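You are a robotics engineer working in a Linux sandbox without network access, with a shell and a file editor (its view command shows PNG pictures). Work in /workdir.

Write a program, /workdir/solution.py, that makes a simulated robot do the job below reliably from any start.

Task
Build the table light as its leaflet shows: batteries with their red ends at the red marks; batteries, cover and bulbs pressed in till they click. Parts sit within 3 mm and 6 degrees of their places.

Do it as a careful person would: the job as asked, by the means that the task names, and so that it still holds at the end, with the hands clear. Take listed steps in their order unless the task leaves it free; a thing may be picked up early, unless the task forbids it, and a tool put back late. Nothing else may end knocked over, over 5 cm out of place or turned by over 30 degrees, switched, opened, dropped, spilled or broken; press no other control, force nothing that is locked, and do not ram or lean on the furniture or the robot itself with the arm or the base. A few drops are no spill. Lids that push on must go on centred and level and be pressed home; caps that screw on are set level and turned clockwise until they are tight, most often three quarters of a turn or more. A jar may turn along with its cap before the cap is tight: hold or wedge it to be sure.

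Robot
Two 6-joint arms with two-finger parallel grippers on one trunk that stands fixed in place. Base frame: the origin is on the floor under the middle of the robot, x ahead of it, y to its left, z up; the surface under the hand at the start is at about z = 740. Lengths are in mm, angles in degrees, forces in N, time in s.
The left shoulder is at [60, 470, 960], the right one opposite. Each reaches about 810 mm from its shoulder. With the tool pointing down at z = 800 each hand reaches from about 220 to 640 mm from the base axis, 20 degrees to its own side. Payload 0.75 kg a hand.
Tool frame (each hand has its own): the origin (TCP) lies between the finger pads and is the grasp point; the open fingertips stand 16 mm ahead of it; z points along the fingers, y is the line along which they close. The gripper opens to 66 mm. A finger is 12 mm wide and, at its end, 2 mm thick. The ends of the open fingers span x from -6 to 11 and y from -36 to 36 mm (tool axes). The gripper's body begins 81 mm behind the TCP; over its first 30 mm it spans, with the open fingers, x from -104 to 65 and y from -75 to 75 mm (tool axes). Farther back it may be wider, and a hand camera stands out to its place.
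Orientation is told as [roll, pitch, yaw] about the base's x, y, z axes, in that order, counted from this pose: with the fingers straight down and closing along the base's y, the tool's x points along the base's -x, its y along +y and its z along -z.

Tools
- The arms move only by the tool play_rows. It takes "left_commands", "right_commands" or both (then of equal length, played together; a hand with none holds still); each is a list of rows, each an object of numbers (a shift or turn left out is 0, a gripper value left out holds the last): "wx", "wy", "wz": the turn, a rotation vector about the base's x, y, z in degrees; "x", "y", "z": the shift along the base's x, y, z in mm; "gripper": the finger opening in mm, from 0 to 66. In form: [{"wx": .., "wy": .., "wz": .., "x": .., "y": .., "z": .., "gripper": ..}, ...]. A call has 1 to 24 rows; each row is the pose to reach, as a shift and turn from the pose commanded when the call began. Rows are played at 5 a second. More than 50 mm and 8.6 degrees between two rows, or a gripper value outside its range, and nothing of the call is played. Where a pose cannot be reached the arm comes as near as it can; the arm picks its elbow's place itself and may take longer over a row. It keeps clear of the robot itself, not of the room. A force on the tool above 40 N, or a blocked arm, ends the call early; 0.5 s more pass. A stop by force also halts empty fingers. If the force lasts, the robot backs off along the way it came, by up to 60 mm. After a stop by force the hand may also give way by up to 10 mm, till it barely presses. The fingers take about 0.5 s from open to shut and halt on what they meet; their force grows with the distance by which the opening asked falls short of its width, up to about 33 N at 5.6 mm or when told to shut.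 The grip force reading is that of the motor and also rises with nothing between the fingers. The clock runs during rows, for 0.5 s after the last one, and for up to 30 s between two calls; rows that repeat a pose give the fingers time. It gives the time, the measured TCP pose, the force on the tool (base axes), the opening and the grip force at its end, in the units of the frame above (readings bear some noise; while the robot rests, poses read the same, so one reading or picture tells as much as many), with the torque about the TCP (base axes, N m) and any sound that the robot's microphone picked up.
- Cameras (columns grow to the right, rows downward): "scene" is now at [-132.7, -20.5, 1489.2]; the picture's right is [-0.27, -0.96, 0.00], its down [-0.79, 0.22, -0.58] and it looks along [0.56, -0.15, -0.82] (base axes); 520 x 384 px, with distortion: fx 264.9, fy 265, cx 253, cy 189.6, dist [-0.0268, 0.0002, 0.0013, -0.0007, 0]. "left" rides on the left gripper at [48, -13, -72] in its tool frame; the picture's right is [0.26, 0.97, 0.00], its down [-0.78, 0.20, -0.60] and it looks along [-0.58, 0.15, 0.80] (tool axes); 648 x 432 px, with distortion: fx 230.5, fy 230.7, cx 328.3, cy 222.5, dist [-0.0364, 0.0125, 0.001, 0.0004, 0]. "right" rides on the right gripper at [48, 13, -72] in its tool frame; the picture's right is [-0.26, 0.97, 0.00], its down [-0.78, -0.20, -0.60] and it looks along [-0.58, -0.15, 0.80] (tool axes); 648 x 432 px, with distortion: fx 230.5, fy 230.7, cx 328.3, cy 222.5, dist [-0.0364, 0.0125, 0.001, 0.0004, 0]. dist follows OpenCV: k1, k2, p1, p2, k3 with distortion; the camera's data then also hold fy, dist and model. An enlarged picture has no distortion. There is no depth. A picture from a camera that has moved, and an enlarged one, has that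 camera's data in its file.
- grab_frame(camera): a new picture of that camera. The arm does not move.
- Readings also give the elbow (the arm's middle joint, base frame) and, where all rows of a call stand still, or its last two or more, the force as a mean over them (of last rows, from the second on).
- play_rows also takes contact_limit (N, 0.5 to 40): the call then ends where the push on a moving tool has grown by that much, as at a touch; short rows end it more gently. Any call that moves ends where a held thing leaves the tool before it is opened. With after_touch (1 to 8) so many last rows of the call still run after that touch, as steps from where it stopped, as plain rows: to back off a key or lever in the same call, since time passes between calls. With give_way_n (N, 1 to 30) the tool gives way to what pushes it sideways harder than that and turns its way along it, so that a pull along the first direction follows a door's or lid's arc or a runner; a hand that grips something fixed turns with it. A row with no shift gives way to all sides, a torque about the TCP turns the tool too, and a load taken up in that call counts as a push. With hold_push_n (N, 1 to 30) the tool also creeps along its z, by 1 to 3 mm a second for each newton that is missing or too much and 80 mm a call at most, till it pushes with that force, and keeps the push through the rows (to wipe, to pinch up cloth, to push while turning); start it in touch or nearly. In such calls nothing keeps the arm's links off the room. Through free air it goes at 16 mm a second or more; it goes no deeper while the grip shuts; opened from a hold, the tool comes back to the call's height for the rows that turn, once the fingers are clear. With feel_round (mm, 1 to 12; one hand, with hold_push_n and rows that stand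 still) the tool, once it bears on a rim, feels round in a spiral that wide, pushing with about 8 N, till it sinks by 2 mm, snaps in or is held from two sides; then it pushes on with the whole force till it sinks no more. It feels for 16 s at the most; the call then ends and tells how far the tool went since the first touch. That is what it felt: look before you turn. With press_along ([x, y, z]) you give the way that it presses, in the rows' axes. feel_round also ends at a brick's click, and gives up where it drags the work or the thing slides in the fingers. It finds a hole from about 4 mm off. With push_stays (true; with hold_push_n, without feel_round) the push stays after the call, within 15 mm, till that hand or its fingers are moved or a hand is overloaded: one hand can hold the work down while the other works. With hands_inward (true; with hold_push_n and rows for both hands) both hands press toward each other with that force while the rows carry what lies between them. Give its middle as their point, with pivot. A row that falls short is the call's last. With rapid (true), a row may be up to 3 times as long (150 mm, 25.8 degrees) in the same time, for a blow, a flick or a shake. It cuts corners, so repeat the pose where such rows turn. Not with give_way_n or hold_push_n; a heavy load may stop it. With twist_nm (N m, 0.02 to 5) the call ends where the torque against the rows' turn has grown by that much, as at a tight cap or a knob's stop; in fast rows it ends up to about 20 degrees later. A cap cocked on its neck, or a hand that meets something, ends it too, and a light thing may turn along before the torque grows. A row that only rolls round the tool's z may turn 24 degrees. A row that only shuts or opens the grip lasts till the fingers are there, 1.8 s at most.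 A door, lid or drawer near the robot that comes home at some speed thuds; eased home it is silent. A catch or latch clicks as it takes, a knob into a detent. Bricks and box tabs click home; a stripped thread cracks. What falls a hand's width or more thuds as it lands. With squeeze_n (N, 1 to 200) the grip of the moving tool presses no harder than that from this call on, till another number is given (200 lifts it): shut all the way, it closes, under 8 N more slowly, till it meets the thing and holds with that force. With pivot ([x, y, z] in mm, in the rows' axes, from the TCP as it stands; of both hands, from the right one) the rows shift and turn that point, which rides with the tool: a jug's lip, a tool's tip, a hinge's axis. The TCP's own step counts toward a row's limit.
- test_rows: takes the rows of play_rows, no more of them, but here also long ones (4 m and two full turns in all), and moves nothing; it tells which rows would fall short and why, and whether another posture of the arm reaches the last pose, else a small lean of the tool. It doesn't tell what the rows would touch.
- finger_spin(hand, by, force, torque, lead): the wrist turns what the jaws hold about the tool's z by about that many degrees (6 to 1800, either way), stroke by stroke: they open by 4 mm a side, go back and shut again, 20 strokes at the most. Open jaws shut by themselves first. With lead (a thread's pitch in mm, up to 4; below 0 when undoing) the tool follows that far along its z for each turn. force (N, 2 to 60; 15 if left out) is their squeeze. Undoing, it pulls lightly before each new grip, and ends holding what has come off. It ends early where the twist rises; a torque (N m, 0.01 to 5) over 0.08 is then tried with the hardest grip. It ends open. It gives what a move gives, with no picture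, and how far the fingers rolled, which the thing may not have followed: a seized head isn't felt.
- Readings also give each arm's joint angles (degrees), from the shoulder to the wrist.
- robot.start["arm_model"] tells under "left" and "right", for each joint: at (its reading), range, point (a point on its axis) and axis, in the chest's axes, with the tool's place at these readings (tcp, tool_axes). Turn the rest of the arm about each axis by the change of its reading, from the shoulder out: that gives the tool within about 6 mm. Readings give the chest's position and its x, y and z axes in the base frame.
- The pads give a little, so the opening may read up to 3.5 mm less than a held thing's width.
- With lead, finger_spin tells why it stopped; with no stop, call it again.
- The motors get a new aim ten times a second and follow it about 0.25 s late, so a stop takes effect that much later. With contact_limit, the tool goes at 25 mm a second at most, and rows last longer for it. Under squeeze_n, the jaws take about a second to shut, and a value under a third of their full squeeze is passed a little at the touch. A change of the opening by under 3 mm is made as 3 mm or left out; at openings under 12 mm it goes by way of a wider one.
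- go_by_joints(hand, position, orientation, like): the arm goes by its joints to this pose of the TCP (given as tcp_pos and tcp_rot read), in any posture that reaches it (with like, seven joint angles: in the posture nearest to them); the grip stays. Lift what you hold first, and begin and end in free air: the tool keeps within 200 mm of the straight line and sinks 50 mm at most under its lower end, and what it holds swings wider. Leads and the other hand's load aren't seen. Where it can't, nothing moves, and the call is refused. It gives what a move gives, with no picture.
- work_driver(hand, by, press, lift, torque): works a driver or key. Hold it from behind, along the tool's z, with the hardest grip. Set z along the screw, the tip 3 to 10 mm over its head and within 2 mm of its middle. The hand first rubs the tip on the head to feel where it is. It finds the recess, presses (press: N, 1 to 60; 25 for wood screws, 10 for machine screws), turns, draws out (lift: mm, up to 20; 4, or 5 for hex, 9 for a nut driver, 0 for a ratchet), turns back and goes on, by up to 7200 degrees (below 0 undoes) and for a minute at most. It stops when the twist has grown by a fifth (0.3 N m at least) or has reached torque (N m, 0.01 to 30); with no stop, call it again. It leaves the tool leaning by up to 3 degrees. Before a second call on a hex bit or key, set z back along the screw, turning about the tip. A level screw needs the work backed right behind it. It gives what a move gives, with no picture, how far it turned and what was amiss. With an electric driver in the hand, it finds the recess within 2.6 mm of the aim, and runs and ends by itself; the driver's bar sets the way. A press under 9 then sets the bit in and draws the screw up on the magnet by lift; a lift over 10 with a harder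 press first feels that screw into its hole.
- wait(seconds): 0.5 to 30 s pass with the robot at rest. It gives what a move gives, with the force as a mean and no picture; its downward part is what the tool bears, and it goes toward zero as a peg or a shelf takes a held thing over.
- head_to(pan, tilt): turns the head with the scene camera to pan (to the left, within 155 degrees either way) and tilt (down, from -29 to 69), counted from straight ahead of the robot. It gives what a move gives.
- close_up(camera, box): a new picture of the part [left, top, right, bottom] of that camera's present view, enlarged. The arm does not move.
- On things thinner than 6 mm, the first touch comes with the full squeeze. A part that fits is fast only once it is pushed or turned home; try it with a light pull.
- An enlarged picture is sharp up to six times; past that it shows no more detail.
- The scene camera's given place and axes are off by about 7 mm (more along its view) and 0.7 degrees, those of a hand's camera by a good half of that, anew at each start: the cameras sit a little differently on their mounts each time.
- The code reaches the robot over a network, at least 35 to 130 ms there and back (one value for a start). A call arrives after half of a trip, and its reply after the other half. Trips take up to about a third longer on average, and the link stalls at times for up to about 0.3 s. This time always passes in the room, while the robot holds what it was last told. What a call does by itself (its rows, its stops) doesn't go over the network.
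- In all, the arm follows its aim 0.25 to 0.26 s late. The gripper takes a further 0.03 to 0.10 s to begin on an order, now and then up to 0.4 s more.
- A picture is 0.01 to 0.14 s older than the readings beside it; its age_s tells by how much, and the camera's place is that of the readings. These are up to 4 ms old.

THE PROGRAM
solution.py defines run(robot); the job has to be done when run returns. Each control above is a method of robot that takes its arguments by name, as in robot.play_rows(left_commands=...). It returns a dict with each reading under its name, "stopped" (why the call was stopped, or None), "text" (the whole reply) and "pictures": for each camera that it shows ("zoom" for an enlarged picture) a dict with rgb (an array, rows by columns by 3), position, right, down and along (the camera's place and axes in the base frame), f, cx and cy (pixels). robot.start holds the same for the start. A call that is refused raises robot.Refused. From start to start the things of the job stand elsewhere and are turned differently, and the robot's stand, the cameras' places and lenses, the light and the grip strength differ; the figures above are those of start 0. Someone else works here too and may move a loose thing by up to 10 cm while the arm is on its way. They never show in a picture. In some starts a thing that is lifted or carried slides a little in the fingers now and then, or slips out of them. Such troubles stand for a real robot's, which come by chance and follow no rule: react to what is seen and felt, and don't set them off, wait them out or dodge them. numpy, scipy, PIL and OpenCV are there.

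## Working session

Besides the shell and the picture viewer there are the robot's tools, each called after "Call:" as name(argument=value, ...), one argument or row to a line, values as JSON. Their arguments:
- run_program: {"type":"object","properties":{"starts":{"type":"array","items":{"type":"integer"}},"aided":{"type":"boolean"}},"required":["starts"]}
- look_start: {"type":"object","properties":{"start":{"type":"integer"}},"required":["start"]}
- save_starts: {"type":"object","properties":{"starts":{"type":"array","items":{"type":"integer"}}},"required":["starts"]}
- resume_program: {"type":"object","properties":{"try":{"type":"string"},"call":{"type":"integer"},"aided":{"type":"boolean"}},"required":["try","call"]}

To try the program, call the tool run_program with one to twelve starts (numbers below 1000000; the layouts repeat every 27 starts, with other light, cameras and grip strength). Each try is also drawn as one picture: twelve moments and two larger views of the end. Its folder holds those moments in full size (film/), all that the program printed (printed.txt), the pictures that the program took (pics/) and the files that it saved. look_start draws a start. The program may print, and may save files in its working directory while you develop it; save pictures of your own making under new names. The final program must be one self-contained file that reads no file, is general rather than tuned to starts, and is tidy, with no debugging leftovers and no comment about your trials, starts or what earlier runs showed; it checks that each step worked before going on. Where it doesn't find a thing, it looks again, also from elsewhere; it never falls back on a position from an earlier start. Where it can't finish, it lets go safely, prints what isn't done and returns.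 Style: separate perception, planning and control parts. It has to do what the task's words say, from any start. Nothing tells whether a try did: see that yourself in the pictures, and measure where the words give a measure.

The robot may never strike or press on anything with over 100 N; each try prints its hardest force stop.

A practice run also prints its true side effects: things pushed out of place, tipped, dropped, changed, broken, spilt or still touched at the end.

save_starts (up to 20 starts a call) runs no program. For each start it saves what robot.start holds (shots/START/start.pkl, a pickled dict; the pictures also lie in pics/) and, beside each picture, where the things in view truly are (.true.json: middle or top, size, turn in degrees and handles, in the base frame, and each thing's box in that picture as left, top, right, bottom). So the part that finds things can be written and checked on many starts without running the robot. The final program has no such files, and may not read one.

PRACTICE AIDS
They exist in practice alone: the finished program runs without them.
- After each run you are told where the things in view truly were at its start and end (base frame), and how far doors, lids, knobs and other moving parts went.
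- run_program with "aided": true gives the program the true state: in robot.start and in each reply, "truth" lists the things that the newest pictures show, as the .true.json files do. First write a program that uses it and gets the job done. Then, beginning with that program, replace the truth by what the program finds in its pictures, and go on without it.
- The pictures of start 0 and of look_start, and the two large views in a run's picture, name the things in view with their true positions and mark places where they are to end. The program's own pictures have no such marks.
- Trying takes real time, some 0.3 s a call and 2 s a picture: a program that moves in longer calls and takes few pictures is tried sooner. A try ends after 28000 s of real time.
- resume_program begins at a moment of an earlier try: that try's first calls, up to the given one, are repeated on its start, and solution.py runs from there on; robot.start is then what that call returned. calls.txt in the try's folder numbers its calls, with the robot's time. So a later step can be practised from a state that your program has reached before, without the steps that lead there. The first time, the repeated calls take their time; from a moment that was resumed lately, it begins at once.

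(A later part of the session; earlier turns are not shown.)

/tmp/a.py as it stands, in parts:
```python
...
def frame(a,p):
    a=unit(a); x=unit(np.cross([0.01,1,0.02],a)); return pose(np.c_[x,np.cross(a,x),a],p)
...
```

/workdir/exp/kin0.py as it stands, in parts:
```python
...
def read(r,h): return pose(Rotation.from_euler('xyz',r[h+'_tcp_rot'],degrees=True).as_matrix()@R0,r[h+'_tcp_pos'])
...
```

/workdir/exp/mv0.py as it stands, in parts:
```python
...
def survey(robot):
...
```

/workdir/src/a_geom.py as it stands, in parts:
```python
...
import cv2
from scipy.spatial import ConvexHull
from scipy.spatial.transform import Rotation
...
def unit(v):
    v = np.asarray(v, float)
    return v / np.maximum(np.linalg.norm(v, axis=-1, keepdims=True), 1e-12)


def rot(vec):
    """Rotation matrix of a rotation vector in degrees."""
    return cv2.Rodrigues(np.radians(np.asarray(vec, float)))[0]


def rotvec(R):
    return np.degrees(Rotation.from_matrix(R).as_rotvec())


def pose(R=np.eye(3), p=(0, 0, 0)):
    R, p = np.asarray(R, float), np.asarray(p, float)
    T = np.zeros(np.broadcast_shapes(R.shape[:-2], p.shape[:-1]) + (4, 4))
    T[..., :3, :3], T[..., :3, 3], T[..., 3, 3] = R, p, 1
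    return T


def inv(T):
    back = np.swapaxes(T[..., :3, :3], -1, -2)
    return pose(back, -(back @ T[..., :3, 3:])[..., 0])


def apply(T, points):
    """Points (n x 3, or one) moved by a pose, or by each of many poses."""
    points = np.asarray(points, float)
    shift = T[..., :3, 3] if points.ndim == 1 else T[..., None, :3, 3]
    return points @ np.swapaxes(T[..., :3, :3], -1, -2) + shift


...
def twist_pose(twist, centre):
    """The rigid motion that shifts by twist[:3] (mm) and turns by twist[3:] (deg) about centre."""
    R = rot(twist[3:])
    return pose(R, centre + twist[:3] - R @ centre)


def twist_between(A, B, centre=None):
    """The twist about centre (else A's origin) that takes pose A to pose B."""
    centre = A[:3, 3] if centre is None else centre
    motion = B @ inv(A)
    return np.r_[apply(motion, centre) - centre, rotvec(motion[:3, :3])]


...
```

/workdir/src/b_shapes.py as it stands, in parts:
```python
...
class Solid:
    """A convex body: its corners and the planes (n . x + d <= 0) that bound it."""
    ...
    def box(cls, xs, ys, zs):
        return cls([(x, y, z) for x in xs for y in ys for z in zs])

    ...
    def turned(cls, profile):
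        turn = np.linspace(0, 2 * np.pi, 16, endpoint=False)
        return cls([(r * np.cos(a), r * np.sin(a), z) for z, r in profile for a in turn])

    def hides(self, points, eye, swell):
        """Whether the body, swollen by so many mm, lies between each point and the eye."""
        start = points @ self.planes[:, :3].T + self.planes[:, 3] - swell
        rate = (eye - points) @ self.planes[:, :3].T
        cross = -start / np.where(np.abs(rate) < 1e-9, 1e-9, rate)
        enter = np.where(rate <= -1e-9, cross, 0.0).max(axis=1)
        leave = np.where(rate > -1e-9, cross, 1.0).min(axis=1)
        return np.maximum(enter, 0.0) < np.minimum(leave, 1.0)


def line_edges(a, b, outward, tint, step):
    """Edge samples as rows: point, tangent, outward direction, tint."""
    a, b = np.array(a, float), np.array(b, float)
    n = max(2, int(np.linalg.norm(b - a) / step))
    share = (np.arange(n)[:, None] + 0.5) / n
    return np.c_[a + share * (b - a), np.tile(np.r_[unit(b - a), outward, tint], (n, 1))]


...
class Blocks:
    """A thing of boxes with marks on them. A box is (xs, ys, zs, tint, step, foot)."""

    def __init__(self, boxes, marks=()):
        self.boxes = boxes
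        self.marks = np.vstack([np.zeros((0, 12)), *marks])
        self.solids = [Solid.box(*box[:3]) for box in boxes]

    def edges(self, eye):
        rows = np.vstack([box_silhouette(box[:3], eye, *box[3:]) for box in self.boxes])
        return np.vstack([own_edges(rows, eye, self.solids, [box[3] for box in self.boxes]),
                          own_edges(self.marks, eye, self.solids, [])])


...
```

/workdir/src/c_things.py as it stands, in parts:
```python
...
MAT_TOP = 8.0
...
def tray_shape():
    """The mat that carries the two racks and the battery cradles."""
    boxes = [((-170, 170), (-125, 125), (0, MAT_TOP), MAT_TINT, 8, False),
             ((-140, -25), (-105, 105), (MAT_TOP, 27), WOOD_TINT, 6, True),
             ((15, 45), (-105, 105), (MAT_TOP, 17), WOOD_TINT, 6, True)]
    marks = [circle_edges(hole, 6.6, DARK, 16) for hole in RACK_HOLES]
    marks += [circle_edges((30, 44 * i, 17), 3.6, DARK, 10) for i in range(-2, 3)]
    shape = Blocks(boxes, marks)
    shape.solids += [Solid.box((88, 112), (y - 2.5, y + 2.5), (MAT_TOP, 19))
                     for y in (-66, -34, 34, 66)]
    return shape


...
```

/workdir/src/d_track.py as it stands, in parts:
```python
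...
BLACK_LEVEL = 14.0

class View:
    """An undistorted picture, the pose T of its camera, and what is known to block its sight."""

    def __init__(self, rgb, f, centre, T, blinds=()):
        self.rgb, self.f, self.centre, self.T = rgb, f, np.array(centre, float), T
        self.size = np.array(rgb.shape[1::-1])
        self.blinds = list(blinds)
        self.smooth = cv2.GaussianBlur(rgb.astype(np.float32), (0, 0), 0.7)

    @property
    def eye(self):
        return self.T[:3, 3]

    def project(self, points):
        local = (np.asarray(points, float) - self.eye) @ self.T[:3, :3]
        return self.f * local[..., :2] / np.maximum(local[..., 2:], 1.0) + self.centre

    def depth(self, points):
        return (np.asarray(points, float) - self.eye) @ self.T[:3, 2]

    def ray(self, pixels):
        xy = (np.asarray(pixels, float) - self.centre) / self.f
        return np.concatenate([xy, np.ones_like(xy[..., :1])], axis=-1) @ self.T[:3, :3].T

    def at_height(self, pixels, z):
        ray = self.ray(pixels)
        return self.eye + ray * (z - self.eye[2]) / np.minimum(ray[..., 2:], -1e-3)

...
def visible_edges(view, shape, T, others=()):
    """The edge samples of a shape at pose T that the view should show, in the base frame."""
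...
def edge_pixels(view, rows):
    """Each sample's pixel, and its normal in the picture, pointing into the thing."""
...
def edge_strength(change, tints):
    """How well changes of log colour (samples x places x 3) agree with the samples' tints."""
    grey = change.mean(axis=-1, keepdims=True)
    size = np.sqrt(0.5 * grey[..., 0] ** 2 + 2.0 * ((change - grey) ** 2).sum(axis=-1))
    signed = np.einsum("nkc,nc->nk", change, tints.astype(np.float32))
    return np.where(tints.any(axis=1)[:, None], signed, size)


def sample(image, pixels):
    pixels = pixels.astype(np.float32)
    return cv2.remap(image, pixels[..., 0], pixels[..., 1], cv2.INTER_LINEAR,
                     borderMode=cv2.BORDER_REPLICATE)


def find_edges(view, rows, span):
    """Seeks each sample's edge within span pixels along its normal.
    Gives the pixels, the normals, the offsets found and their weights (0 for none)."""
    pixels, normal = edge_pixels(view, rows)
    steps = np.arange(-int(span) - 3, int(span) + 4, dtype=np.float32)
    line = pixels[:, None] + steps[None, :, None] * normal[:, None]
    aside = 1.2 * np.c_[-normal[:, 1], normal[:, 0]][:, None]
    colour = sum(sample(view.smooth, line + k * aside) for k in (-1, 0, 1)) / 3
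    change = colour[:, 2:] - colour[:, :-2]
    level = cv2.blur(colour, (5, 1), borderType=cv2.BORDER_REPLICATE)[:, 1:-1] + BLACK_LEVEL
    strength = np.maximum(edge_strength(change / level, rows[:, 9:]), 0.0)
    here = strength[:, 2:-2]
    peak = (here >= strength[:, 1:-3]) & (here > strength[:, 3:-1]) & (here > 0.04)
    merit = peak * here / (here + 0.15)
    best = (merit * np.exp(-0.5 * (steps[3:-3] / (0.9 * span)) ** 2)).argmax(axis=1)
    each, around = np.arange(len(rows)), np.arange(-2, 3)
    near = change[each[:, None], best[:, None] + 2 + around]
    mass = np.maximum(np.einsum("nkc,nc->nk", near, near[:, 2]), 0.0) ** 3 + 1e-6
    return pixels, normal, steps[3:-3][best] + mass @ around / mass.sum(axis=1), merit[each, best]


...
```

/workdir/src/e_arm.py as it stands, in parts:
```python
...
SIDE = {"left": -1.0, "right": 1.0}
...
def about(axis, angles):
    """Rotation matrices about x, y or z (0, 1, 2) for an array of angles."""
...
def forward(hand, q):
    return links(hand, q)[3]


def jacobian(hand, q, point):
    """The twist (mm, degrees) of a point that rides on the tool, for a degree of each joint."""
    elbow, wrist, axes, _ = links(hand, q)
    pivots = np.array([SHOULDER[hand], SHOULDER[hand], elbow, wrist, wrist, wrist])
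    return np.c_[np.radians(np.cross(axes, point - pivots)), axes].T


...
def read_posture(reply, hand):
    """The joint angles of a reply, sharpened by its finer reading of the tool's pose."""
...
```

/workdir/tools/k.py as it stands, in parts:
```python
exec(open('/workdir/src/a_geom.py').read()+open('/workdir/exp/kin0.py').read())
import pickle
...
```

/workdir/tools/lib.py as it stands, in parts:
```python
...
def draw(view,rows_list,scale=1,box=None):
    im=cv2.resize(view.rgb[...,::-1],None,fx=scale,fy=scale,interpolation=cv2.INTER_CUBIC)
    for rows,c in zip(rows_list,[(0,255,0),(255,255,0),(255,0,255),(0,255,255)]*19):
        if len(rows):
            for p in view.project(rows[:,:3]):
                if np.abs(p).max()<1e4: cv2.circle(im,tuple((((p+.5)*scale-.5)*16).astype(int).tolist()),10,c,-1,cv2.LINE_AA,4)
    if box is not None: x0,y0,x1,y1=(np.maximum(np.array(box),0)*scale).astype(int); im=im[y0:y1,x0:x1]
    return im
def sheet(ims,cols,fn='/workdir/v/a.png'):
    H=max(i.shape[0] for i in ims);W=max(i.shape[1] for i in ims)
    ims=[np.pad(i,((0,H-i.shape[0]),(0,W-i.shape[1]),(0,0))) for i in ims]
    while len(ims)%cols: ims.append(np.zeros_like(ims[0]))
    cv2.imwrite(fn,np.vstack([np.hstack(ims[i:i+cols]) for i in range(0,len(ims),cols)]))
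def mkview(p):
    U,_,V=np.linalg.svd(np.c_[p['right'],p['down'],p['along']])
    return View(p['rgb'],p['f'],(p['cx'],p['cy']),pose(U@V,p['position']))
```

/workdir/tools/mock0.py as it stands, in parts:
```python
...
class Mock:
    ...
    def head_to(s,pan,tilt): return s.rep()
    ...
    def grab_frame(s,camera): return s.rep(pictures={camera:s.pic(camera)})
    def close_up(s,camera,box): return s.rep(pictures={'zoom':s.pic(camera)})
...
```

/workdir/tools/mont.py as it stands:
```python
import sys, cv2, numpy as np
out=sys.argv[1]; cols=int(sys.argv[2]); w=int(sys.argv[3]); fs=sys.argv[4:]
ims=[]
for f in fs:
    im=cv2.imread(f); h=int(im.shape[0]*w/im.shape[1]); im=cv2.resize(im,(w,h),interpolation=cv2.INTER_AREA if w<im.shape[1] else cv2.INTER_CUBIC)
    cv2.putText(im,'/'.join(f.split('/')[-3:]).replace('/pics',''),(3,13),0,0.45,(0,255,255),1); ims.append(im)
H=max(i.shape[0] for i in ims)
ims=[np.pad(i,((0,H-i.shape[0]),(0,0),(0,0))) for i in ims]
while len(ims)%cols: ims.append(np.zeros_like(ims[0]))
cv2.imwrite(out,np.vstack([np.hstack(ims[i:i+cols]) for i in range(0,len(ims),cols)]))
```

```bash
cd /workdir
python3 - <<'E'
s=open('/workdir/src/b_shapes.py').read()
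s=s.replace('''        return cls([(r * np.cos(a), r * np.sin(a), z) for z, r in profile for a in turn])
''','''        return cls([(r * np.cos(a), r * np.sin(a), z) for z, r in profile for a in turn])

    def skin(self, step):
        """Points on the body's surface, about step apart, among them its corners."""
        rows = [self.corners]
        for a, b, c in self.corners[ConvexHull(self.corners).simplices]:
            n = int(max(np.linalg.norm(b - a), np.linalg.norm(c - a), np.linalg.norm(c - b)) / step * 2) + 1
            i, j = np.triu_indices(n + 1)
            rows.append(a + (b - a) * i[:, None] / n + (c - a) * (1 - j[:, None] / n))
        points = np.vstack(rows)
        sides = (np.abs(points @ self.planes[:, :3].T + self.planes[:, 3]) < 0.01).sum(axis=1)
        points = points[np.argsort(-sides, kind="stable")]
        tree, free, kept = cKDTree(points), np.ones(len(points), bool), []
        for i in range(len(points)):
            if free[i] or i < len(self.corners):
                kept.append(i)
                free[tree.query_ball_point(points[i], 0.8 * step)] = False
        return points[kept]
''')
s=s.replace('''def line_edges(''','''def outside_by(excess):
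    """The signed distance to a body, from how far points exceed its bounds along each axis."""
    return np.linalg.norm(np.maximum(excess, 0), axis=-1) + np.minimum(excess.max(axis=-1), 0)


def line_edges(''')
s=s.replace('''    def __init__(self, boxes, marks=()):
        self.boxes = boxes
        self.marks = np.vstack([np.zeros((0, 12)), *marks])
        self.solids = [Solid.box(*box[:3]) for box in boxes]
''','''    def __init__(self, boxes, marks=(), plain=()):
        self.boxes = boxes
        self.marks = np.vstack([np.zeros((0, 12)), *marks])
        self.bounds = np.array([box[:3] for box in (*boxes, *plain)], float)
        self.solids = [Solid.box(*bounds) for bounds in self.bounds]

    def distance(self, points):
        return np.min([outside_by(np.maximum(bounds[:, 0] - points, points - bounds[:, 1]))
                       for bounds in self.bounds], axis=0)
''')
s=s.replace('''    """A thing of boxes with marks on them. A box is (xs, ys, zs, tint, step, foot)."""''','''    """A thing of boxes with marks on them. A box is (xs, ys, zs, tint, step, foot);
    a plain one is (xs, ys, zs) and only takes room."""''')
s=s.replace('''    def edges(self, eye):
        off, rows''','''    def distance(self, points):
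        r, z = np.hypot(points[:, 0], points[:, 1]), points[:, 2]
        return np.min([outside_by(np.c_[r - max(radius for _, radius in profile),
                                        np.maximum(profile[0][0] - z, z - profile[-1][0])])
                       for profile, _ in self.pieces], axis=0)

    def edges(self, eye):
        off, rows''')
s+='''

class Thing:
    """A shape at a pose T. Berth is the room to leave round it beyond the usual."""

    def __init__(self, name, shape, T, berth=0.0):
        self.name, self.shape, self.T, self.berth = name, shape, T, berth
        corners = np.vstack([solid.corners for solid in shape.solids])
        self.middle = (corners.min(axis=0) + corners.max(axis=0)) / 2
        self.reach = np.linalg.norm(corners - self.middle, axis=1).max()
        self.corners = corners

    @property
    def centre(self):
        return apply(self.T, self.middle)

    def distance(self, points):
        return self.shape.distance(apply(inv(self.T), points))
'''
open('/workdir/src/b_shapes.py','w').write(s)
s=open('/workdir/src/a_geom.py').read()
s=s.replace('import ConvexHull','import ConvexHull, cKDTree')
open('/workdir/src/a_geom.py','w').write(s)
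s=open('/workdir/src/c_things.py').read()
s=s.replace('''    shape = Blocks(boxes, marks)
    shape.solids += [Solid.box((88, 112), (y - 2.5, y + 2.5), (MAT_TOP, 19))
                     for y in (-66, -34, 34, 66)]
    return shape
''','''    cradles = [((88, 112), (y - 2.5, y + 2.5), (MAT_TOP, 19)) for y in (-66, -34, 34, 66)]
    return Blocks(boxes, marks, cradles)
''')
open('/workdir/src/c_things.py','w').write(s)
E
cat >> src/e_arm.py <<'E'


# A finger's cross sections: z, half its width, and its inner and outer face beyond the opening.
FINGER = [(16, 5.5, 0.0, 2.0), (4, 9.5, 0.0, 7.6), (-30, 21.5, 3.7, 23.5), (-48, 28.5, 5.2, 28.5),
          (-71, 20.5, 7.0, 28.5)]
HAND_BOXES = [((-25, 18), (-76, 76), (-98, -71)), ((-44, 26), (-22, 22), (-215, -97)),
              ((-120, -42), (-24, 24), (-142, -96)), ((15, 64), (-36, 36), (-100, -68))]


def finger_solid(sections, swell=0.0):
    """The finger on the +y side of a shut gripper, between some of its cross sections."""
    return Solid([(x * (half + swell), y, z + swell) for z, half, inner, outer in sections
                  for x in (-1, 1) for y in (inner - swell, outer + swell)])


FINGER_SKIN = np.vstack([finger_solid(FINGER[:2]).skin(3.5), finger_solid(FINGER[1:]).skin(10)])
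HAND_SKIN = np.vstack([Solid.box(*box).skin(16) for box in HAND_BOXES])


def gripper_skin(opening):
    """Points all over a gripper, in its tool frame."""
    finger = FINGER_SKIN + [0, opening / 2, 0]
    return np.vstack([finger, finger * [1, -1, 1], HAND_SKIN])


def finger_blinds(mount, opening):
    """The fingers, a little swollen, as bodies in the frame of the hand's camera."""
    finger = finger_solid(FINGER, swell=1.2).corners + [0, opening / 2, 0]
    return [Solid(apply(inv(mount), finger * [1, side, 1])) for side in (-1, 1)]
E
cat > /tmp/k3.py <<'E'
exec(open('/workdir/tools/lib.py').read())
print(len(FINGER_SKIN),len(HAND_SKIN))
log=pickle.load(open('runs/008_start3/log.pkl','rb'))
l=[l for l in log if l['kind']=='fing'][0]; print({k:v for k,v in l['zoom'].items() if k!='rgb'}); print(l['r'].keys())
l=[l for l in log if l['kind']=='pic'][0]; print({k:v for k,v in l['zoom'].items() if k!='rgb'})
for s in (0,1,2,3,4):
    st=pickle.load(open(f'shots/{s}/start.pkl','rb'))
    for h in SIDE:
        p=st['pictures'][h]; M=inv(forward(h,read_posture(st,h)))@mkview(p).T; print(s,h,M[:3,3],M[:3,2],p['f'],p['cx'],p['cy'])
    p=st['pictures']['scene']; print(p['position'],p['f'],p['rgb'].shape)
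E
python3 /tmp/k3.py; python3 tools/mont.py v/a.png 3 640 v/t/{right66,right39,right14,left66,left26,left0}.png
```

```text
169 414
{'position': array([ 259.2,  244.2, 1045.6]), 'right': array([ 0.5 ,  0.3 , -0.81]), 'down': array([0.29, 0.83, 0.48]), 'along': array([ 0.82, -0.47,  0.33]), 'f': 230.5, 'cx': 328.3, 'cy': 222.5, 'fy': 230.7, 'dist': array([-0.04,  0.01,  0.  ,  0.  ,  0.  ]), 'model': 'radial', 'age_s': 0.034}
dict_keys(['stopped', 'text', 'time', 'left_tcp_pos', 'left_tcp_rot', 'left_ft_force', 'left_mean force', 'left_wrist_torque', 'left_width', 'left_finger_force', 'left_joint angles', 'left_elbow', 'right_tcp_pos', 'right_tcp_rot', 'right_ft_force', 'right_mean force', 'right_wrist_torque', 'right_width', 'right_finger_force', 'right_joint angles', 'right_elbow', "left joints allow a turn about the tool's z of", 'chest position', 'chest axes', 'head pan, tilt', 'pictures'])
{'position': array([424.3, 154.9, 943. ]), 'right': array([ 0.47,  0.88, -0.09]), 'down': array([ 0.77, -0.36,  0.52]), 'along': array([ 0.42, -0.32, -0.85]), 'f': 537.6, 'cx': 281.8, 'cy': 534.8, 'age_s': 0.048}
0 left [ 47.98 -13.02 -71.87] [-0.58  0.15  0.8 ] 230.5 328.3 222.5
0 right [ 47.77  12.68 -71.5 ] [-0.58 -0.15  0.8 ] 230.5 328.3 222.5
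[-132.7  -20.5 1489.2] 264.9 (384, 520, 3)
1 left [ 48.86 -12.45 -71.83] [-0.58  0.15  0.8 ] 230.5 328.3 222.5
1 right [ 48.42  13.31 -71.82] [-0.58 -0.15  0.8 ] 230.5 328.3 222.5
[-121.2    0.7 1501. ] 264.2 (384, 520, 3)
2 left [ 47.92 -12.84 -72.06] [-0.58  0.15  0.8 ] 230.5 328.3 222.5
2 right [ 47.91  12.82 -71.76] [-0.58 -0.15  0.8 ] 230.5 328.3 222.5
[-133.     0.8 1485.9] 231.3 (384, 520, 3)
3 left [ 48.22 -12.87 -72.01] [-0.58  0.15  0.8 ] 230.5 328.3 222.5
3 right [ 47.69  13.12 -71.95] [-0.58 -0.15  0.8 ] 230.5 328.3 222.5
[-136.3   15.3 1484.2] 263.8 (384, 520, 3)
4 left [ 48.42 -12.18 -72.03] [-0.58  0.15  0.8 ] 230.5 328.3 222.5
4 right [ 48.66  13.14 -71.53] [-0.58 -0.15  0.8 ] 230.5 328.3 222.5
[-141.7  -17.5 1479.5] 229.6 (384, 520, 3)
```

View /workdir/v/a.png

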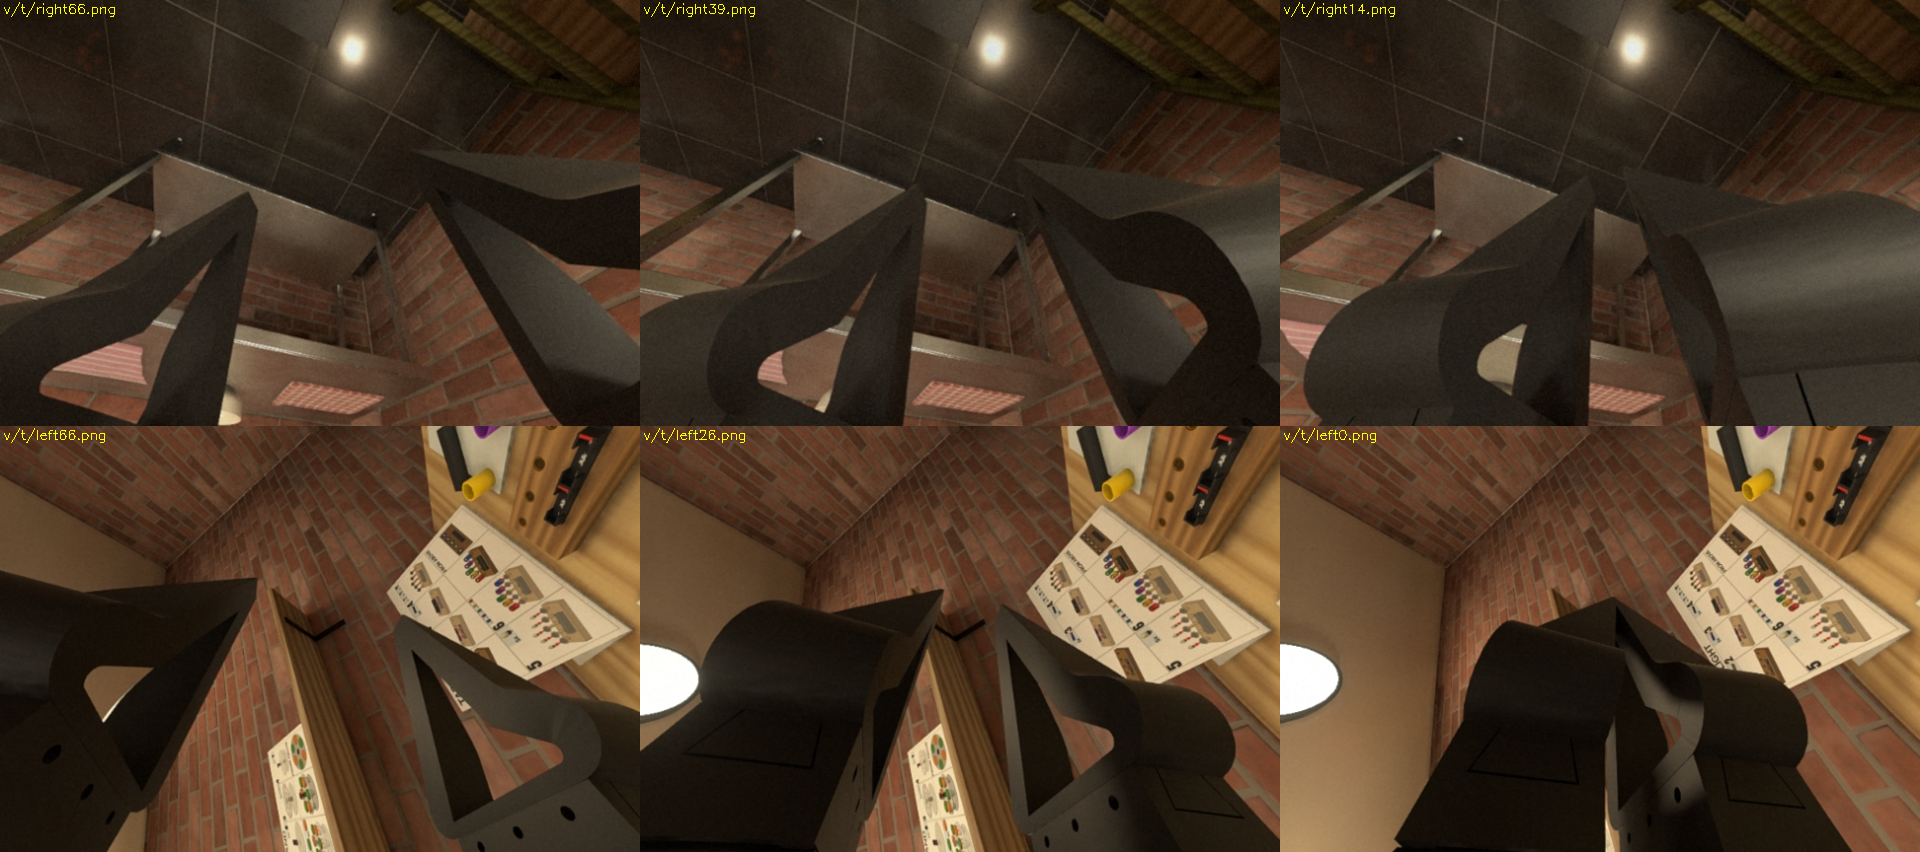

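```bash
cd /workdir; cp -r src /tmp/src_old; mv src/e_arm.py src/d_arm.py; mv src/d_track.py src/e_track.py
python3 - <<'E'
s=open('/workdir/src/e_track.py').read()
a=s.index('class View'); b=s.index('    @property\n    def eye')
s=s[:a]+'''class View:
    """An undistorted picture, the pose T of its camera, and what is known to block its sight.
    Source tells which camera took it, how its arm stood, and where it was said to be."""

    def __init__(self, rgb, f, centre, T, blinds=(), source=None):
        self.rgb, self.f, self.centre, self.T = rgb, f, np.array(centre, float), T
        self.size = np.array(rgb.shape[1::-1])
        self.blinds, self.source = list(blinds), source
        self._blurred = {}

    def blurred(self, stride=1):
        if stride not in self._blurred:
            self._blurred[stride] = cv2.GaussianBlur(self.rgb.astype(np.float32), (0, 0), 0.7 * stride)
        return self._blurred[stride]

'''+s[b:]
s=s.replace('''    def ray(self, pixels):''','''    def scale(self, point):
        """Pixels to a mm at that point."""
        return self.f / np.maximum(self.depth(point), 15.0)

    def ray(self, pixels):''')
a=s.index('def find_edges'); b=s.index('    change = colour')
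s=s[:a]+'''def find_edges(view, rows, span):
    """Seeks each sample's edge within span pixels along its normal.
    Gives the pixels, the normals, the offsets found and their weights (0 for none)."""
    stride = 1 if span <= 7 else 2 if span <= 16 else 4
    span /= stride
    pixels, normal = edge_pixels(view, rows)
    steps = np.arange(-int(span) - 3, int(span) + 4, dtype=np.float32)
    line = pixels[:, None] + stride * steps[None, :, None] * normal[:, None]
    aside = 1.2 * stride * np.c_[-normal[:, 1], normal[:, 0]][:, None]
    colour = sum(sample(view.blurred(stride), line + k * aside) for k in (-1, 0, 1)) / 3
'''+s[b:]
a=s.index('    return pixels, normal, steps[3:-3][best]')
s=s[:a]+'''    offset = steps[3:-3][best] + mass @ around / mass.sum(axis=1)
    return pixels, normal, stride * offset, merit[each, best]


def edge_terms(view, rows, span, centre):
    """How each sample's offset depends on a twist about centre, the offsets, and their weights.
    The edges are sought within span mm, and offsets are told as shares of that."""
    span = max(2.0, span * view.scale(centre))
    pixels, normal, offset, merit = find_edges(view, rows, span)
    slope = np.c_[normal, -((pixels - view.centre) * normal).sum(axis=1) / view.f]
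    slope = slope @ view.T[:3, :3].T * view.scale(rows[:, :3])[:, None] / span
    return np.c_[slope, np.radians(np.cross(rows[:, :3] - centre, slope))], offset / span, merit


class Fit:
    """The outcome of an alignment: the pose T, the information on its twist about centre,
    and what share of how many edge samples were found where they belong."""

    def __init__(self, T, centre, info, share, count):
        self.T, self.centre, self.info, self.share, self.count = T, centre, info, share, count


def align(thing, views, others, doubt, reach, start=None):
    """Moves a thing's edges onto those in the views, from up to reach mm away.
    Doubt is the covariance of its twist about its centre; start is a better first guess."""
    centre, prior = thing.centre, np.linalg.inv(doubt)
    twist = np.zeros(6) if start is None else twist_between(thing.T, start, centre)
    finest = max(0.6, 2.0 / max(view.scale(centre) for view in views))
    rounds = 1 + int(np.ceil(np.log(max(reach / finest, 1.0)) / 0.5))
    info, share, count = np.zeros((6, 6)), 0.0, 0
    for span in [*np.geomspace(max(reach, finest), finest, rounds), finest]:
        T = twist_pose(twist, centre) @ thing.T
        seen = [(view, visible_edges(view, thing.shape, T, others)) for view in views]
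        terms = [edge_terms(view, rows, span, centre + twist[:3]) for view, rows in seen if len(rows)]
        if not terms:
            return Fit(thing.T, centre, np.zeros((6, 6)), 0.0, 0)
        J, offset, merit = (np.concatenate(part) for part in zip(*terms))
        step = np.zeros(6)
        for width in (1.0, 0.6, 0.4, 0.35):
            weight = 2.5 * merit / (1 + ((offset - J @ step) / width) ** 2) ** 2
            info = J.T @ (weight[:, None] * J)
            step = np.linalg.solve(info + prior, J.T @ (weight * offset) - prior @ twist)
        twist = np.r_[twist[:3] + step[:3], rotvec(rot(step[3:]) @ rot(twist[3:]))]
        count = len(offset)
        share = float(np.mean((merit > 0) & (np.abs(offset - J @ step) < 0.65)))
    return Fit(twist_pose(twist, centre) @ thing.T, centre + twist[:3], info, share, count)


def spread(*sizes):
    """The covariance that goes with these standard deviations."""
    return np.diag(np.array(sizes, float) ** 2)


def slide(view, rows, radius, blur, most=150):
    """Tries the edge samples at all shifts within radius pixels, on the picture blurred by so
    many pixels. Gives the best score (about 0 to 1) and its shift."""
    if len(rows) < 12:
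        return 0.0, np.zeros(2)
    rows = rows[::1 + len(rows) // most]
    pixels, normal = edge_pixels(view, rows)
    lo = np.clip(pixels.min(axis=0) - radius - 4 * blur, 0, view.size - 8).astype(int)
    hi = np.clip(pixels.max(axis=0) + radius + 4 * blur, lo + 8, view.size).astype(int)
    shrink = max(1, int(blur / 1.5))
    part = cv2.resize(view.blurred()[lo[1]:hi[1], lo[0]:hi[0]], None, fx=1 / shrink, fy=1 / shrink,
                      interpolation=cv2.INTER_AREA)
    part = cv2.GaussianBlur(np.log(part + BLACK_LEVEL), (0, 0), 0.85 * blur / shrink)
    k = int(np.ceil(radius / blur))
    shifts = np.mgrid[-k:k + 1, -k:k + 1].reshape(2, -1).T * blur
    shifts = shifts[np.linalg.norm(shifts, axis=1) <= radius + 0.5 * blur]
    places = (pixels[:, None] + shifts - lo + 0.5) / shrink - 0.5
    dx, dy = (sample(cv2.Sobel(part, cv2.CV_32F, *order, scale=0.375 * blur / shrink), places)
              for order in ((1, 0), (0, 1)))
    nx, ny = normal.astype(np.float32).T[:, :, None, None]
    across = edge_strength(dx * nx + dy * ny, rows[:, 9:])
    along = np.abs(edge_strength(dy * nx - dx * ny, rows[:, 9:]))
    strength = np.maximum(across - along, 0.0)
    score = (strength / (strength + 0.12)).mean(axis=0)
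    return float(score.max()), shifts[score.argmax()]


def slide_pose(view, thing, T, others, radius, blur):
    """The score and the pose of a thing that is slid across the line of sight by up to radius mm."""
    centre = apply(T, thing.middle)
    scale = view.scale(centre)
    rows = visible_edges(view, thing.shape, T, others)
    score, shift = slide(view, rows, radius * scale, max(1.0, blur * scale))
    swing = np.cross(unit(centre - view.eye), unit(view.ray(view.project(centre) + shift)))
    return score, twist_pose(np.r_[0, 0, 0, np.degrees(swing)], view.eye) @ T


def track(thing, views, others, doubt):
    """Finds a thing near where it is believed to be; the first view gives the rough place."""
    sight = unit(thing.centre - views[0].eye)
    across = np.eye(3) - np.outer(sight, sight)
    radius = 2.5 * np.sqrt(np.linalg.eigvalsh(across @ doubt[:3, :3] @ across)[-1])
    swing = np.radians(2 * np.sqrt(np.linalg.eigvalsh(doubt[3:, 3:])[-1])) * thing.reach
    blur = max(radius / 12, 0.8)
    start = slide_pose(views[0], thing, thing.T, others, radius, blur)[1] if radius > 3 else None
    return align(thing, views, others, doubt, max(3.0, 2 * blur, min(swing / 2, 9.0)), start)
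'''
open('/workdir/src/e_track.py','w').write(s)
E
cat > src/f_calib.py <<'E'


# ======================================================================================
# Perception, part 2: where the arms and cameras truly are
# ======================================================================================

CAMERA_NOISE = {"scene": spread(0.3, 0.3, 0.3, 0.02, 0.02, 0.02),
                "left": spread(0.7, 0.7, 0.7, 0.2, 0.2, 0.2),
                "right": spread(0.7, 0.7, 0.7, 0.2, 0.2, 0.2)}
SHAPE_NOISE = spread(0.2, 0.2, 0.3, 0.1, 0.1, 0.1)


def lever(frm, to):
    """Turns a twist about one point into the same twist about another."""
    M = np.eye(6)
    M[:3, 3:] = np.radians(np.cross(np.eye(3), to - frm)).T
    return M


def flat_pose(x, y, yaw, z=TABLE_Z):
    return pose(about(2, yaw), (x, y, z))


def flat_place(T):
    return np.array([T[0, 3], T[1, 3], np.degrees(np.arctan2(T[1, 0], T[0, 0]))])


class Calibration:
    """Least squares over sightings of the big flat things. The unknowns are each arm's joint
    offsets and camera mount, the scene camera's pose, and x, y and yaw of each of those things."""

    def __init__(self):
        self.slot, self.value, self.prior, self.sizes = {}, np.zeros(0), np.zeros(0), np.zeros(0)
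        self.cov, self.sightings = np.zeros((0, 0)), []
        for hand in SIDE:
            self._add(hand, np.zeros(12), [2.2] * 6 + [3.0] * 3 + [0.4] * 3)
        self._add("scene", np.zeros(6), [7, 7, 9, 0.7, 0.7, 0.7])

    def _add(self, name, value, sizes):
        self.slot[name] = slice(len(self.value), len(self.value) + len(value))
        self.value, self.prior = np.r_[self.value, value], np.r_[self.prior, value]
        self.sizes = np.r_[self.sizes, sizes]
        self.cov = block_diag(self.cov, spread(*sizes))

    def add_landmark(self, name, T):
        self._add(name, flat_place(T), [20, 20, 4])

    def landmark(self, name):
        return flat_pose(*self.value[self.slot[name]])

    def offsets(self, hand):
        return self.value[self.slot[hand]][:6]

    def mount_error(self, hand):
        error = self.value[self.slot[hand]][6:]
        return pose(rot(error[3:]), error[:3])

    def camera(self, source):
        """The true pose of the camera that took a picture."""
        name, q, said = source
        if name == "scene":
            return twist_pose(self.value[self.slot[name]], said[:3, 3]) @ said
        return (forward(name, q + self.offsets(name)) @ inv(forward(name, q)) @ said
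                @ self.mount_error(name))

    def _slope(self, source, centre, landmark=None):
        """How the unknowns move a thing as that camera would place it, less its own motion;
        and the covariance of what they leave unexplained."""
        name, q, _ = source
        T, J = self.camera(source), np.zeros((6, len(self.value)))
        from_eye = lever(T[:3, 3], centre)
        if name == "scene":
            J[:, self.slot[name]] = from_eye
        else:
            J[:, self.slot[name]] = np.c_[jacobian(name, q + self.offsets(name), centre),
                                          from_eye @ block_diag(T[:3, :3], T[:3, :3])]
        if landmark:
            J[:, self.slot[landmark]] = -lever(self.landmark(landmark)[:3, 3], centre)[:, [0, 1, 5]]
        return J, from_eye @ CAMERA_NOISE[name] @ from_eye.T + SHAPE_NOISE

    def doubt(self, source, centre, landmark=None):
        """The covariance of the twist by which a thing at centre may seem displaced."""
        J, noise = self._slope(source, centre, landmark)
        return J @ self.cov @ J.T + noise

    def sight(self, view, landmark, fit):
        back = inv(view.T)
        self.sightings.append((view.source, landmark, back @ fit.T, apply(back, fit.centre), fit.info))

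    def solve(self, rounds=4):
        for _ in range(rounds):
            info = np.diag(self.sizes ** -2.0)
            pull = info @ (self.prior - self.value)
            for sighting in self.sightings:
                J, weight, miss = self._term(*sighting)
                info += J.T @ weight @ J
                pull -= J.T @ weight @ miss
            self.cov = np.linalg.inv(info)
            self.value = self.value + self.cov @ pull

    def _term(self, source, landmark, seen, centre, info):
        T = self.camera(source)
        centre = apply(T, centre)
        J, noise = self._slope(source, centre, landmark)
        miss = twist_between(self.landmark(landmark), T @ seen, centre)
        weight = np.linalg.solve(np.eye(6) + info @ noise, info)
        surprise = miss @ np.linalg.solve(np.eye(6) + weight @ J @ self.cov @ J.T, weight) @ miss
        return J, weight / (1 + surprise / 25), miss
E
sed -i 's/^from scipy.spatial import ConvexHull/from scipy.linalg import block_diag\nfrom scipy.spatial import ConvexHull/' src/a_geom.py
cat > src/g_eyes.py <<'E'


# ======================================================================================
# Perception, part 3: taking pictures
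# ======================================================================================

OVERVIEW_FOCAL = 1300.0
HEAD_TILT = 52.0
# The bench as rows of (x range, y range, height), for the scene camera to cover.
OVERVIEW_ROWS = [((170, 420), (-580, 540), 750), ((420, 760), (-640, 560), 750)]


def said_pose(picture):
    U, _, V = np.linalg.svd(np.c_[picture["right"], picture["down"], picture["along"]])
    return pose(U @ V, picture["position"])


def pixel_of(lens, slopes):
    """Where rays (x/z, y/z) fall in a camera's plain picture."""
    k = np.r_[lens.get("dist", np.zeros(5))]
    r2 = (slopes ** 2).sum(axis=-1, keepdims=True)
    return lens["f"] * slopes * (1 + k[0] * r2 + k[1] * r2 ** 2) + (lens["cx"], lens["cy"])


def slopes_to(T, points):
    local = apply(inv(T), points)
    return local[..., :2] / np.maximum(local[..., 2:], 10.0)


class Eyes:
    """Turns the cameras' pictures into calibrated views."""

    def __init__(self, robot, calibration):
        self.robot, self.calibration = robot, calibration
        self.lens = robot.start["pictures"]

    def _close_up(self, camera, middle, width):
        """The reply with an enlargement of so many pixels' width round the middle."""
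        size = np.array(self.lens[camera]["rgb"].shape[1::-1])
        box = np.round(size * np.clip(width / size[0], 1 / 6, 1.0)).astype(int)
        corner = np.clip(np.round(middle - box / 2), 0, size - box).astype(int)
        return self.robot.close_up(camera=camera, box=[*corner.tolist(), *(corner + box).tolist()])

    def _close_up_of(self, camera, T, points, least):
        lens = self.lens[camera]
        size = np.array(lens["rgb"].shape[1::-1])
        pixels = np.clip(pixel_of(lens, np.clip(slopes_to(T, points), -2, 2)), 0, size)
        lo, hi = pixels.min(axis=0), pixels.max(axis=0)
        return self._close_up(camera, (lo + hi) / 2, max(((hi - lo) / size).max(), least) * size[0])

    def _view(self, picture, name, q=None, blinds=()):
        source = (name, q, said_pose(picture))
        return View(picture["rgb"], picture["f"], (picture["cx"], picture["cy"]),
                    self.calibration.camera(source), blinds, source)

    def from_hand(self, arm, points, least=0.3):
        """A view from the hand that just holds the points, and at least that share of the field."""
        reply = self._close_up_of(arm.hand, arm.tool @ arm.mount, points, least)
        arm.take(reply)
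        return self._view(reply["pictures"]["zoom"], arm.hand, arm.q,
                          finger_blinds(arm.mount, arm.width))

    def from_head(self, points):
        T = self.calibration.camera(("scene", None, said_pose(self.whole)))
        return self._view(self._close_up_of("scene", T, points, 0.0)["pictures"]["zoom"], "scene")

    def aim_head(self):
        self.robot.head_to(pan=0, tilt=HEAD_TILT)
        self.whole = self.robot.grab_frame(camera="scene")["pictures"]["scene"]

    def overview(self):
        """The whole bench, stitched from enlargements of the scene camera's picture."""
        width = self.whole["rgb"].shape[1] * self.whole["f"] / OVERVIEW_FOCAL
        tiles = []
        for xs, ys, z in OVERVIEW_ROWS:
            corners = [(x, y, z) for x in xs for y in ys]
            pixels = pixel_of(self.whole, slopes_to(said_pose(self.whole), corners))
            lo, hi = pixels.min(axis=0), pixels.max(axis=0)
            count = int(np.ceil((hi[0] - lo[0]) / (0.93 * width)))
            for u in np.linspace(lo[0] + width / 2, hi[0] - width / 2, count):
                reply = self._close_up("scene", np.array([u, (lo[1] + hi[1]) / 2]), width)
                tiles.append(reply["pictures"]["zoom"])
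        return self._view(stitch(tiles, self.whole), "scene")


def stitch(tiles, whole):
    """One picture from enlargements of the whole one, each brought to the whole one's exposure."""
    spans = [(np.array([[0, 0], tile["rgb"].shape[1::-1]]) - (tile["cx"], tile["cy"])) / tile["f"]
             for tile in tiles]
    lo, hi = np.min(spans, axis=(0, 1)), np.max(spans, axis=(0, 1))
    size, centre = tuple(((hi - lo) * OVERVIEW_FOCAL).astype(int).tolist()), -lo * OVERVIEW_FOCAL
    rgb = np.zeros((size[1], size[0], 3), np.uint8)
    for tile, span in zip(tiles, spans):
        (u0, v0), (u1, v1) = np.maximum(np.round(pixel_of(whole, span)), 0).astype(int)
        gain = whole["rgb"][v0:v1, u0:u1].mean() / tile["rgb"].mean()
        k = OVERVIEW_FOCAL / tile["f"]
        M = np.c_[k * np.eye(2), centre - k * np.array([tile["cx"], tile["cy"]])]
        inside = cv2.warpAffine(np.full(tile["rgb"].shape[:2], 255, np.uint8), M, size) == 255
        rgb[inside] = cv2.warpAffine(cv2.convertScaleAbs(tile["rgb"], alpha=gain), M, size)[inside]
    return dict(tiles[0], rgb=rgb, f=OVERVIEW_FOCAL, cx=centre[0], cy=centre[1])
E
cat > src/h_find.py <<'E'


# ======================================================================================
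# Perception, part 4: finding the things
# ======================================================================================

ON_TABLE = spread(15, 15, 10, 1.0, 1.0, 4)


class Blob:
    """A patch of a picture, laid out on the level plane at height z."""

    def __init__(self, view, outline, z):
        flat = view.at_height(outline, z)[:, :2].astype(np.float32)
        (x, y), sides, turn = cv2.minAreaRect(flat)
        self.centre, self.area = np.array([x, y, z]), cv2.contourArea(flat)
        self.length, self.width = max(sides), min(sides)
        self.yaw = turn if sides[0] >= sides[1] else turn + 90
        self.outline, self.pixel = outline, outline.mean(axis=0)


def blobs(view, mask, z):
    outlines = cv2.findContours(mask.astype(np.uint8), cv2.RETR_EXTERNAL, cv2.CHAIN_APPROX_NONE)[0]
    found = [Blob(view, outline[:, 0].astype(float), z) for outline in outlines if len(outline) > 10]
    return [blob for blob in found if on_bench(blob.centre)]


def on_bench(point):
    return 150 < point[0] < 800 and abs(point[1]) < 720


def tidy_mask(mask, close, erase):
    """The mask with gaps of so many pixels closed, and then specks of so many erased."""
    mask = mask.astype(np.uint8)
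    for operation, size in ((cv2.MORPH_CLOSE, close), (cv2.MORPH_OPEN, erase)):
        size = 2 * int(size / 2) + 1
        mask = cv2.morphologyEx(mask, operation, cv2.getStructuringElement(cv2.MORPH_ELLIPSE, (size, size)))
    return mask


def best_fit(view, name, shape, poses, radius, keep=3):
    """The thing that fits the view best, from a number of rough poses, with its fit."""
    thing = Thing(name, shape, np.eye(4))
    slid = sorted((slide_pose(view, thing, T, (), radius, 4.0) for T in poses), key=lambda s: -s[0])
    fits = []
    for _, T in slid[:keep]:
        thing.T = flat_pose(*view.at_height(view.project(T[:3, 3]), TABLE_Z)[:2], flat_place(T)[2])
        fits.append(track(thing, [view], (), ON_TABLE))
    fit = max(fits, key=lambda fit: fit.share * min(fit.count, 100), default=None)
    if fit is None or fit.share < 0.55:
        return None, None
    thing.T = flat_pose(*flat_place(fit.T))
    return thing, fit


def find_base(view):
    """The base, from the black battery holder on it."""
    grey = view.blurred().max(axis=2)
    dark = tidy_mask(grey < 0.36 * np.median(grey[grey > 0]), 7, 5)
    holders = [blob for blob in blobs(view, dark, TABLE_Z + 37) if 85 < blob.length < 150 and blob.width < 50]
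    poses = [flat_pose(*blob.centre[:2], blob.yaw + turn) @ pose(p=(0, -HOLDER_Y, 0))
             for blob in holders for turn in (0, 180)]
    return best_fit(view, "base", BASE, poses, 16)


def find_mat(view, name, shape, ys):
    poses = [flat_pose(x, y, 0) for x in range(370, 620, 60) for y in ys]
    return best_fit(view, name, shape, poses, 45, keep=4)
E
cat > /tmp/k4.py <<'E'
exec(open('/workdir/tools/lib.py').read())
ims=[]
for d in ['005_start0','005_start1','005_start2','005_start3','007_start1','007_start6','007_start9']:
    out=pickle.load(open(f'runs/{d}/survey.pkl','rb')); t=time.time()
    v=mkview(stitch([r['pictures']['zoom'] for r in out[1:]],out[0]['pictures']['scene'])); t1=time.time()
    b,f=find_base(v); t2=time.time(); y=b.T[1,3]
    tr,f2=find_mat(v,'tray',TRAY,y+np.arange(190,350,60)); m,f3=find_mat(v,'mat',MAT,y-np.arange(190,350,60))
    print(d,[(flat_place(x.T),round(g.share,2),g.count) if x else None for x,g in((b,f),(tr,f2),(m,f3))],np.round([t1-t,t2-t1,time.time()-t2],1))
    ims.append(cv2.resize(draw(v,[visible_edges(v,x.shape,g.T) for x,g in((b,f),(tr,f2),(m,f3)) if x]),None,fx=.5,fy=.5,interpolation=cv2.INTER_AREA))
sheet(ims[:4],2)
E
python3 /tmp/k4.py
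```

```text
005_start0 [(array([ 520.04, -186.51,  162.64]), 0.91, 544), (array([460.72, 108.77,  -0.19]), 0.9, 447), (array([ 465.16, -454.66,    1.08]), 0.83, 77)] [0.2 0.3 0.4]
005_start1 [(array([373.28, -37.79, 170.54]), 0.9, 541), (array([407.56, 204.17,   0.08]), 0.9, 405), (array([ 420.73, -353.85,    3.71]), 0.86, 77)] [0.2 0.2 0.3]Traceback (most recent call last):
  File "/tmp/k4.py", line 6, in <module>
    b,f=find_base(v); t2=time.time(); y=b.T[1,3]
                                        ^^^
AttributeError: 'NoneType' object has no attribute 'T'
```

```bash
cd /workdir; cat > /tmp/k5.py <<'E'
exec(open('/workdir/tools/lib.py').read())
ims=[]
for d in ['005_start2','005_start3','007_start6','007_start9']:
    out=pickle.load(open(f'runs/{d}/survey.pkl','rb')); t=time.time()
    view=v=mkview(stitch([r['pictures']['zoom'] for r in out[1:]],out[0]['pictures']['scene']))
    grey = view.blurred().max(axis=2)
    dark = tidy_mask(grey < 0.36 * np.median(grey[grey > 0]), 7, 5)
    print([(b.centre.round(),round(b.length),round(b.width)) for b in blobs(view, dark, TABLE_Z + 37) if b.length>60])
    im=v.rgb[...,::-1].copy(); im[dark>0]=(255,0,255); ims.append(cv2.resize(im,None,fx=.5,fy=.5,interpolation=cv2.INTER_AREA))
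sheet(ims,2)
E
python3 /tmp/k5.py
```

```text
[(array([201., -41., 777.]), 79, 4), (array([ 298., -452.,  777.]), 497, 228), (array([ 440., -188.,  777.]), 127, 14), (array([ 468., -404.,  777.]), 60, 57)]
[(array([222., 179., 777.]), 716, 31), (array([ 231., -224.,  777.]), 67, 54), (array([ 308., -481.,  777.]), 447, 253)]
[(array([164., 439., 777.]), 74, 8), (array([ 319., -285.,  777.]), 126, 14), (array([ 410., -510.,  777.]), 99, 19), (array([ 378., -509.,  777.]), 360, 256), (array([ 621., -714.,  777.]), 429, 56), (array([619., 245., 777.]), 1055, 374)]
[(array([166., 123., 777.]), 765, 25), (array([346., -16., 777.]), 119, 25), (array([474., 428., 777.]), 103, 44), (array([ 521., -306.,  777.]), 127, 48), (array([ 486., -541.,  777.]), 732, 260), (array([588., 212., 777.]), 1089, 361)]
```

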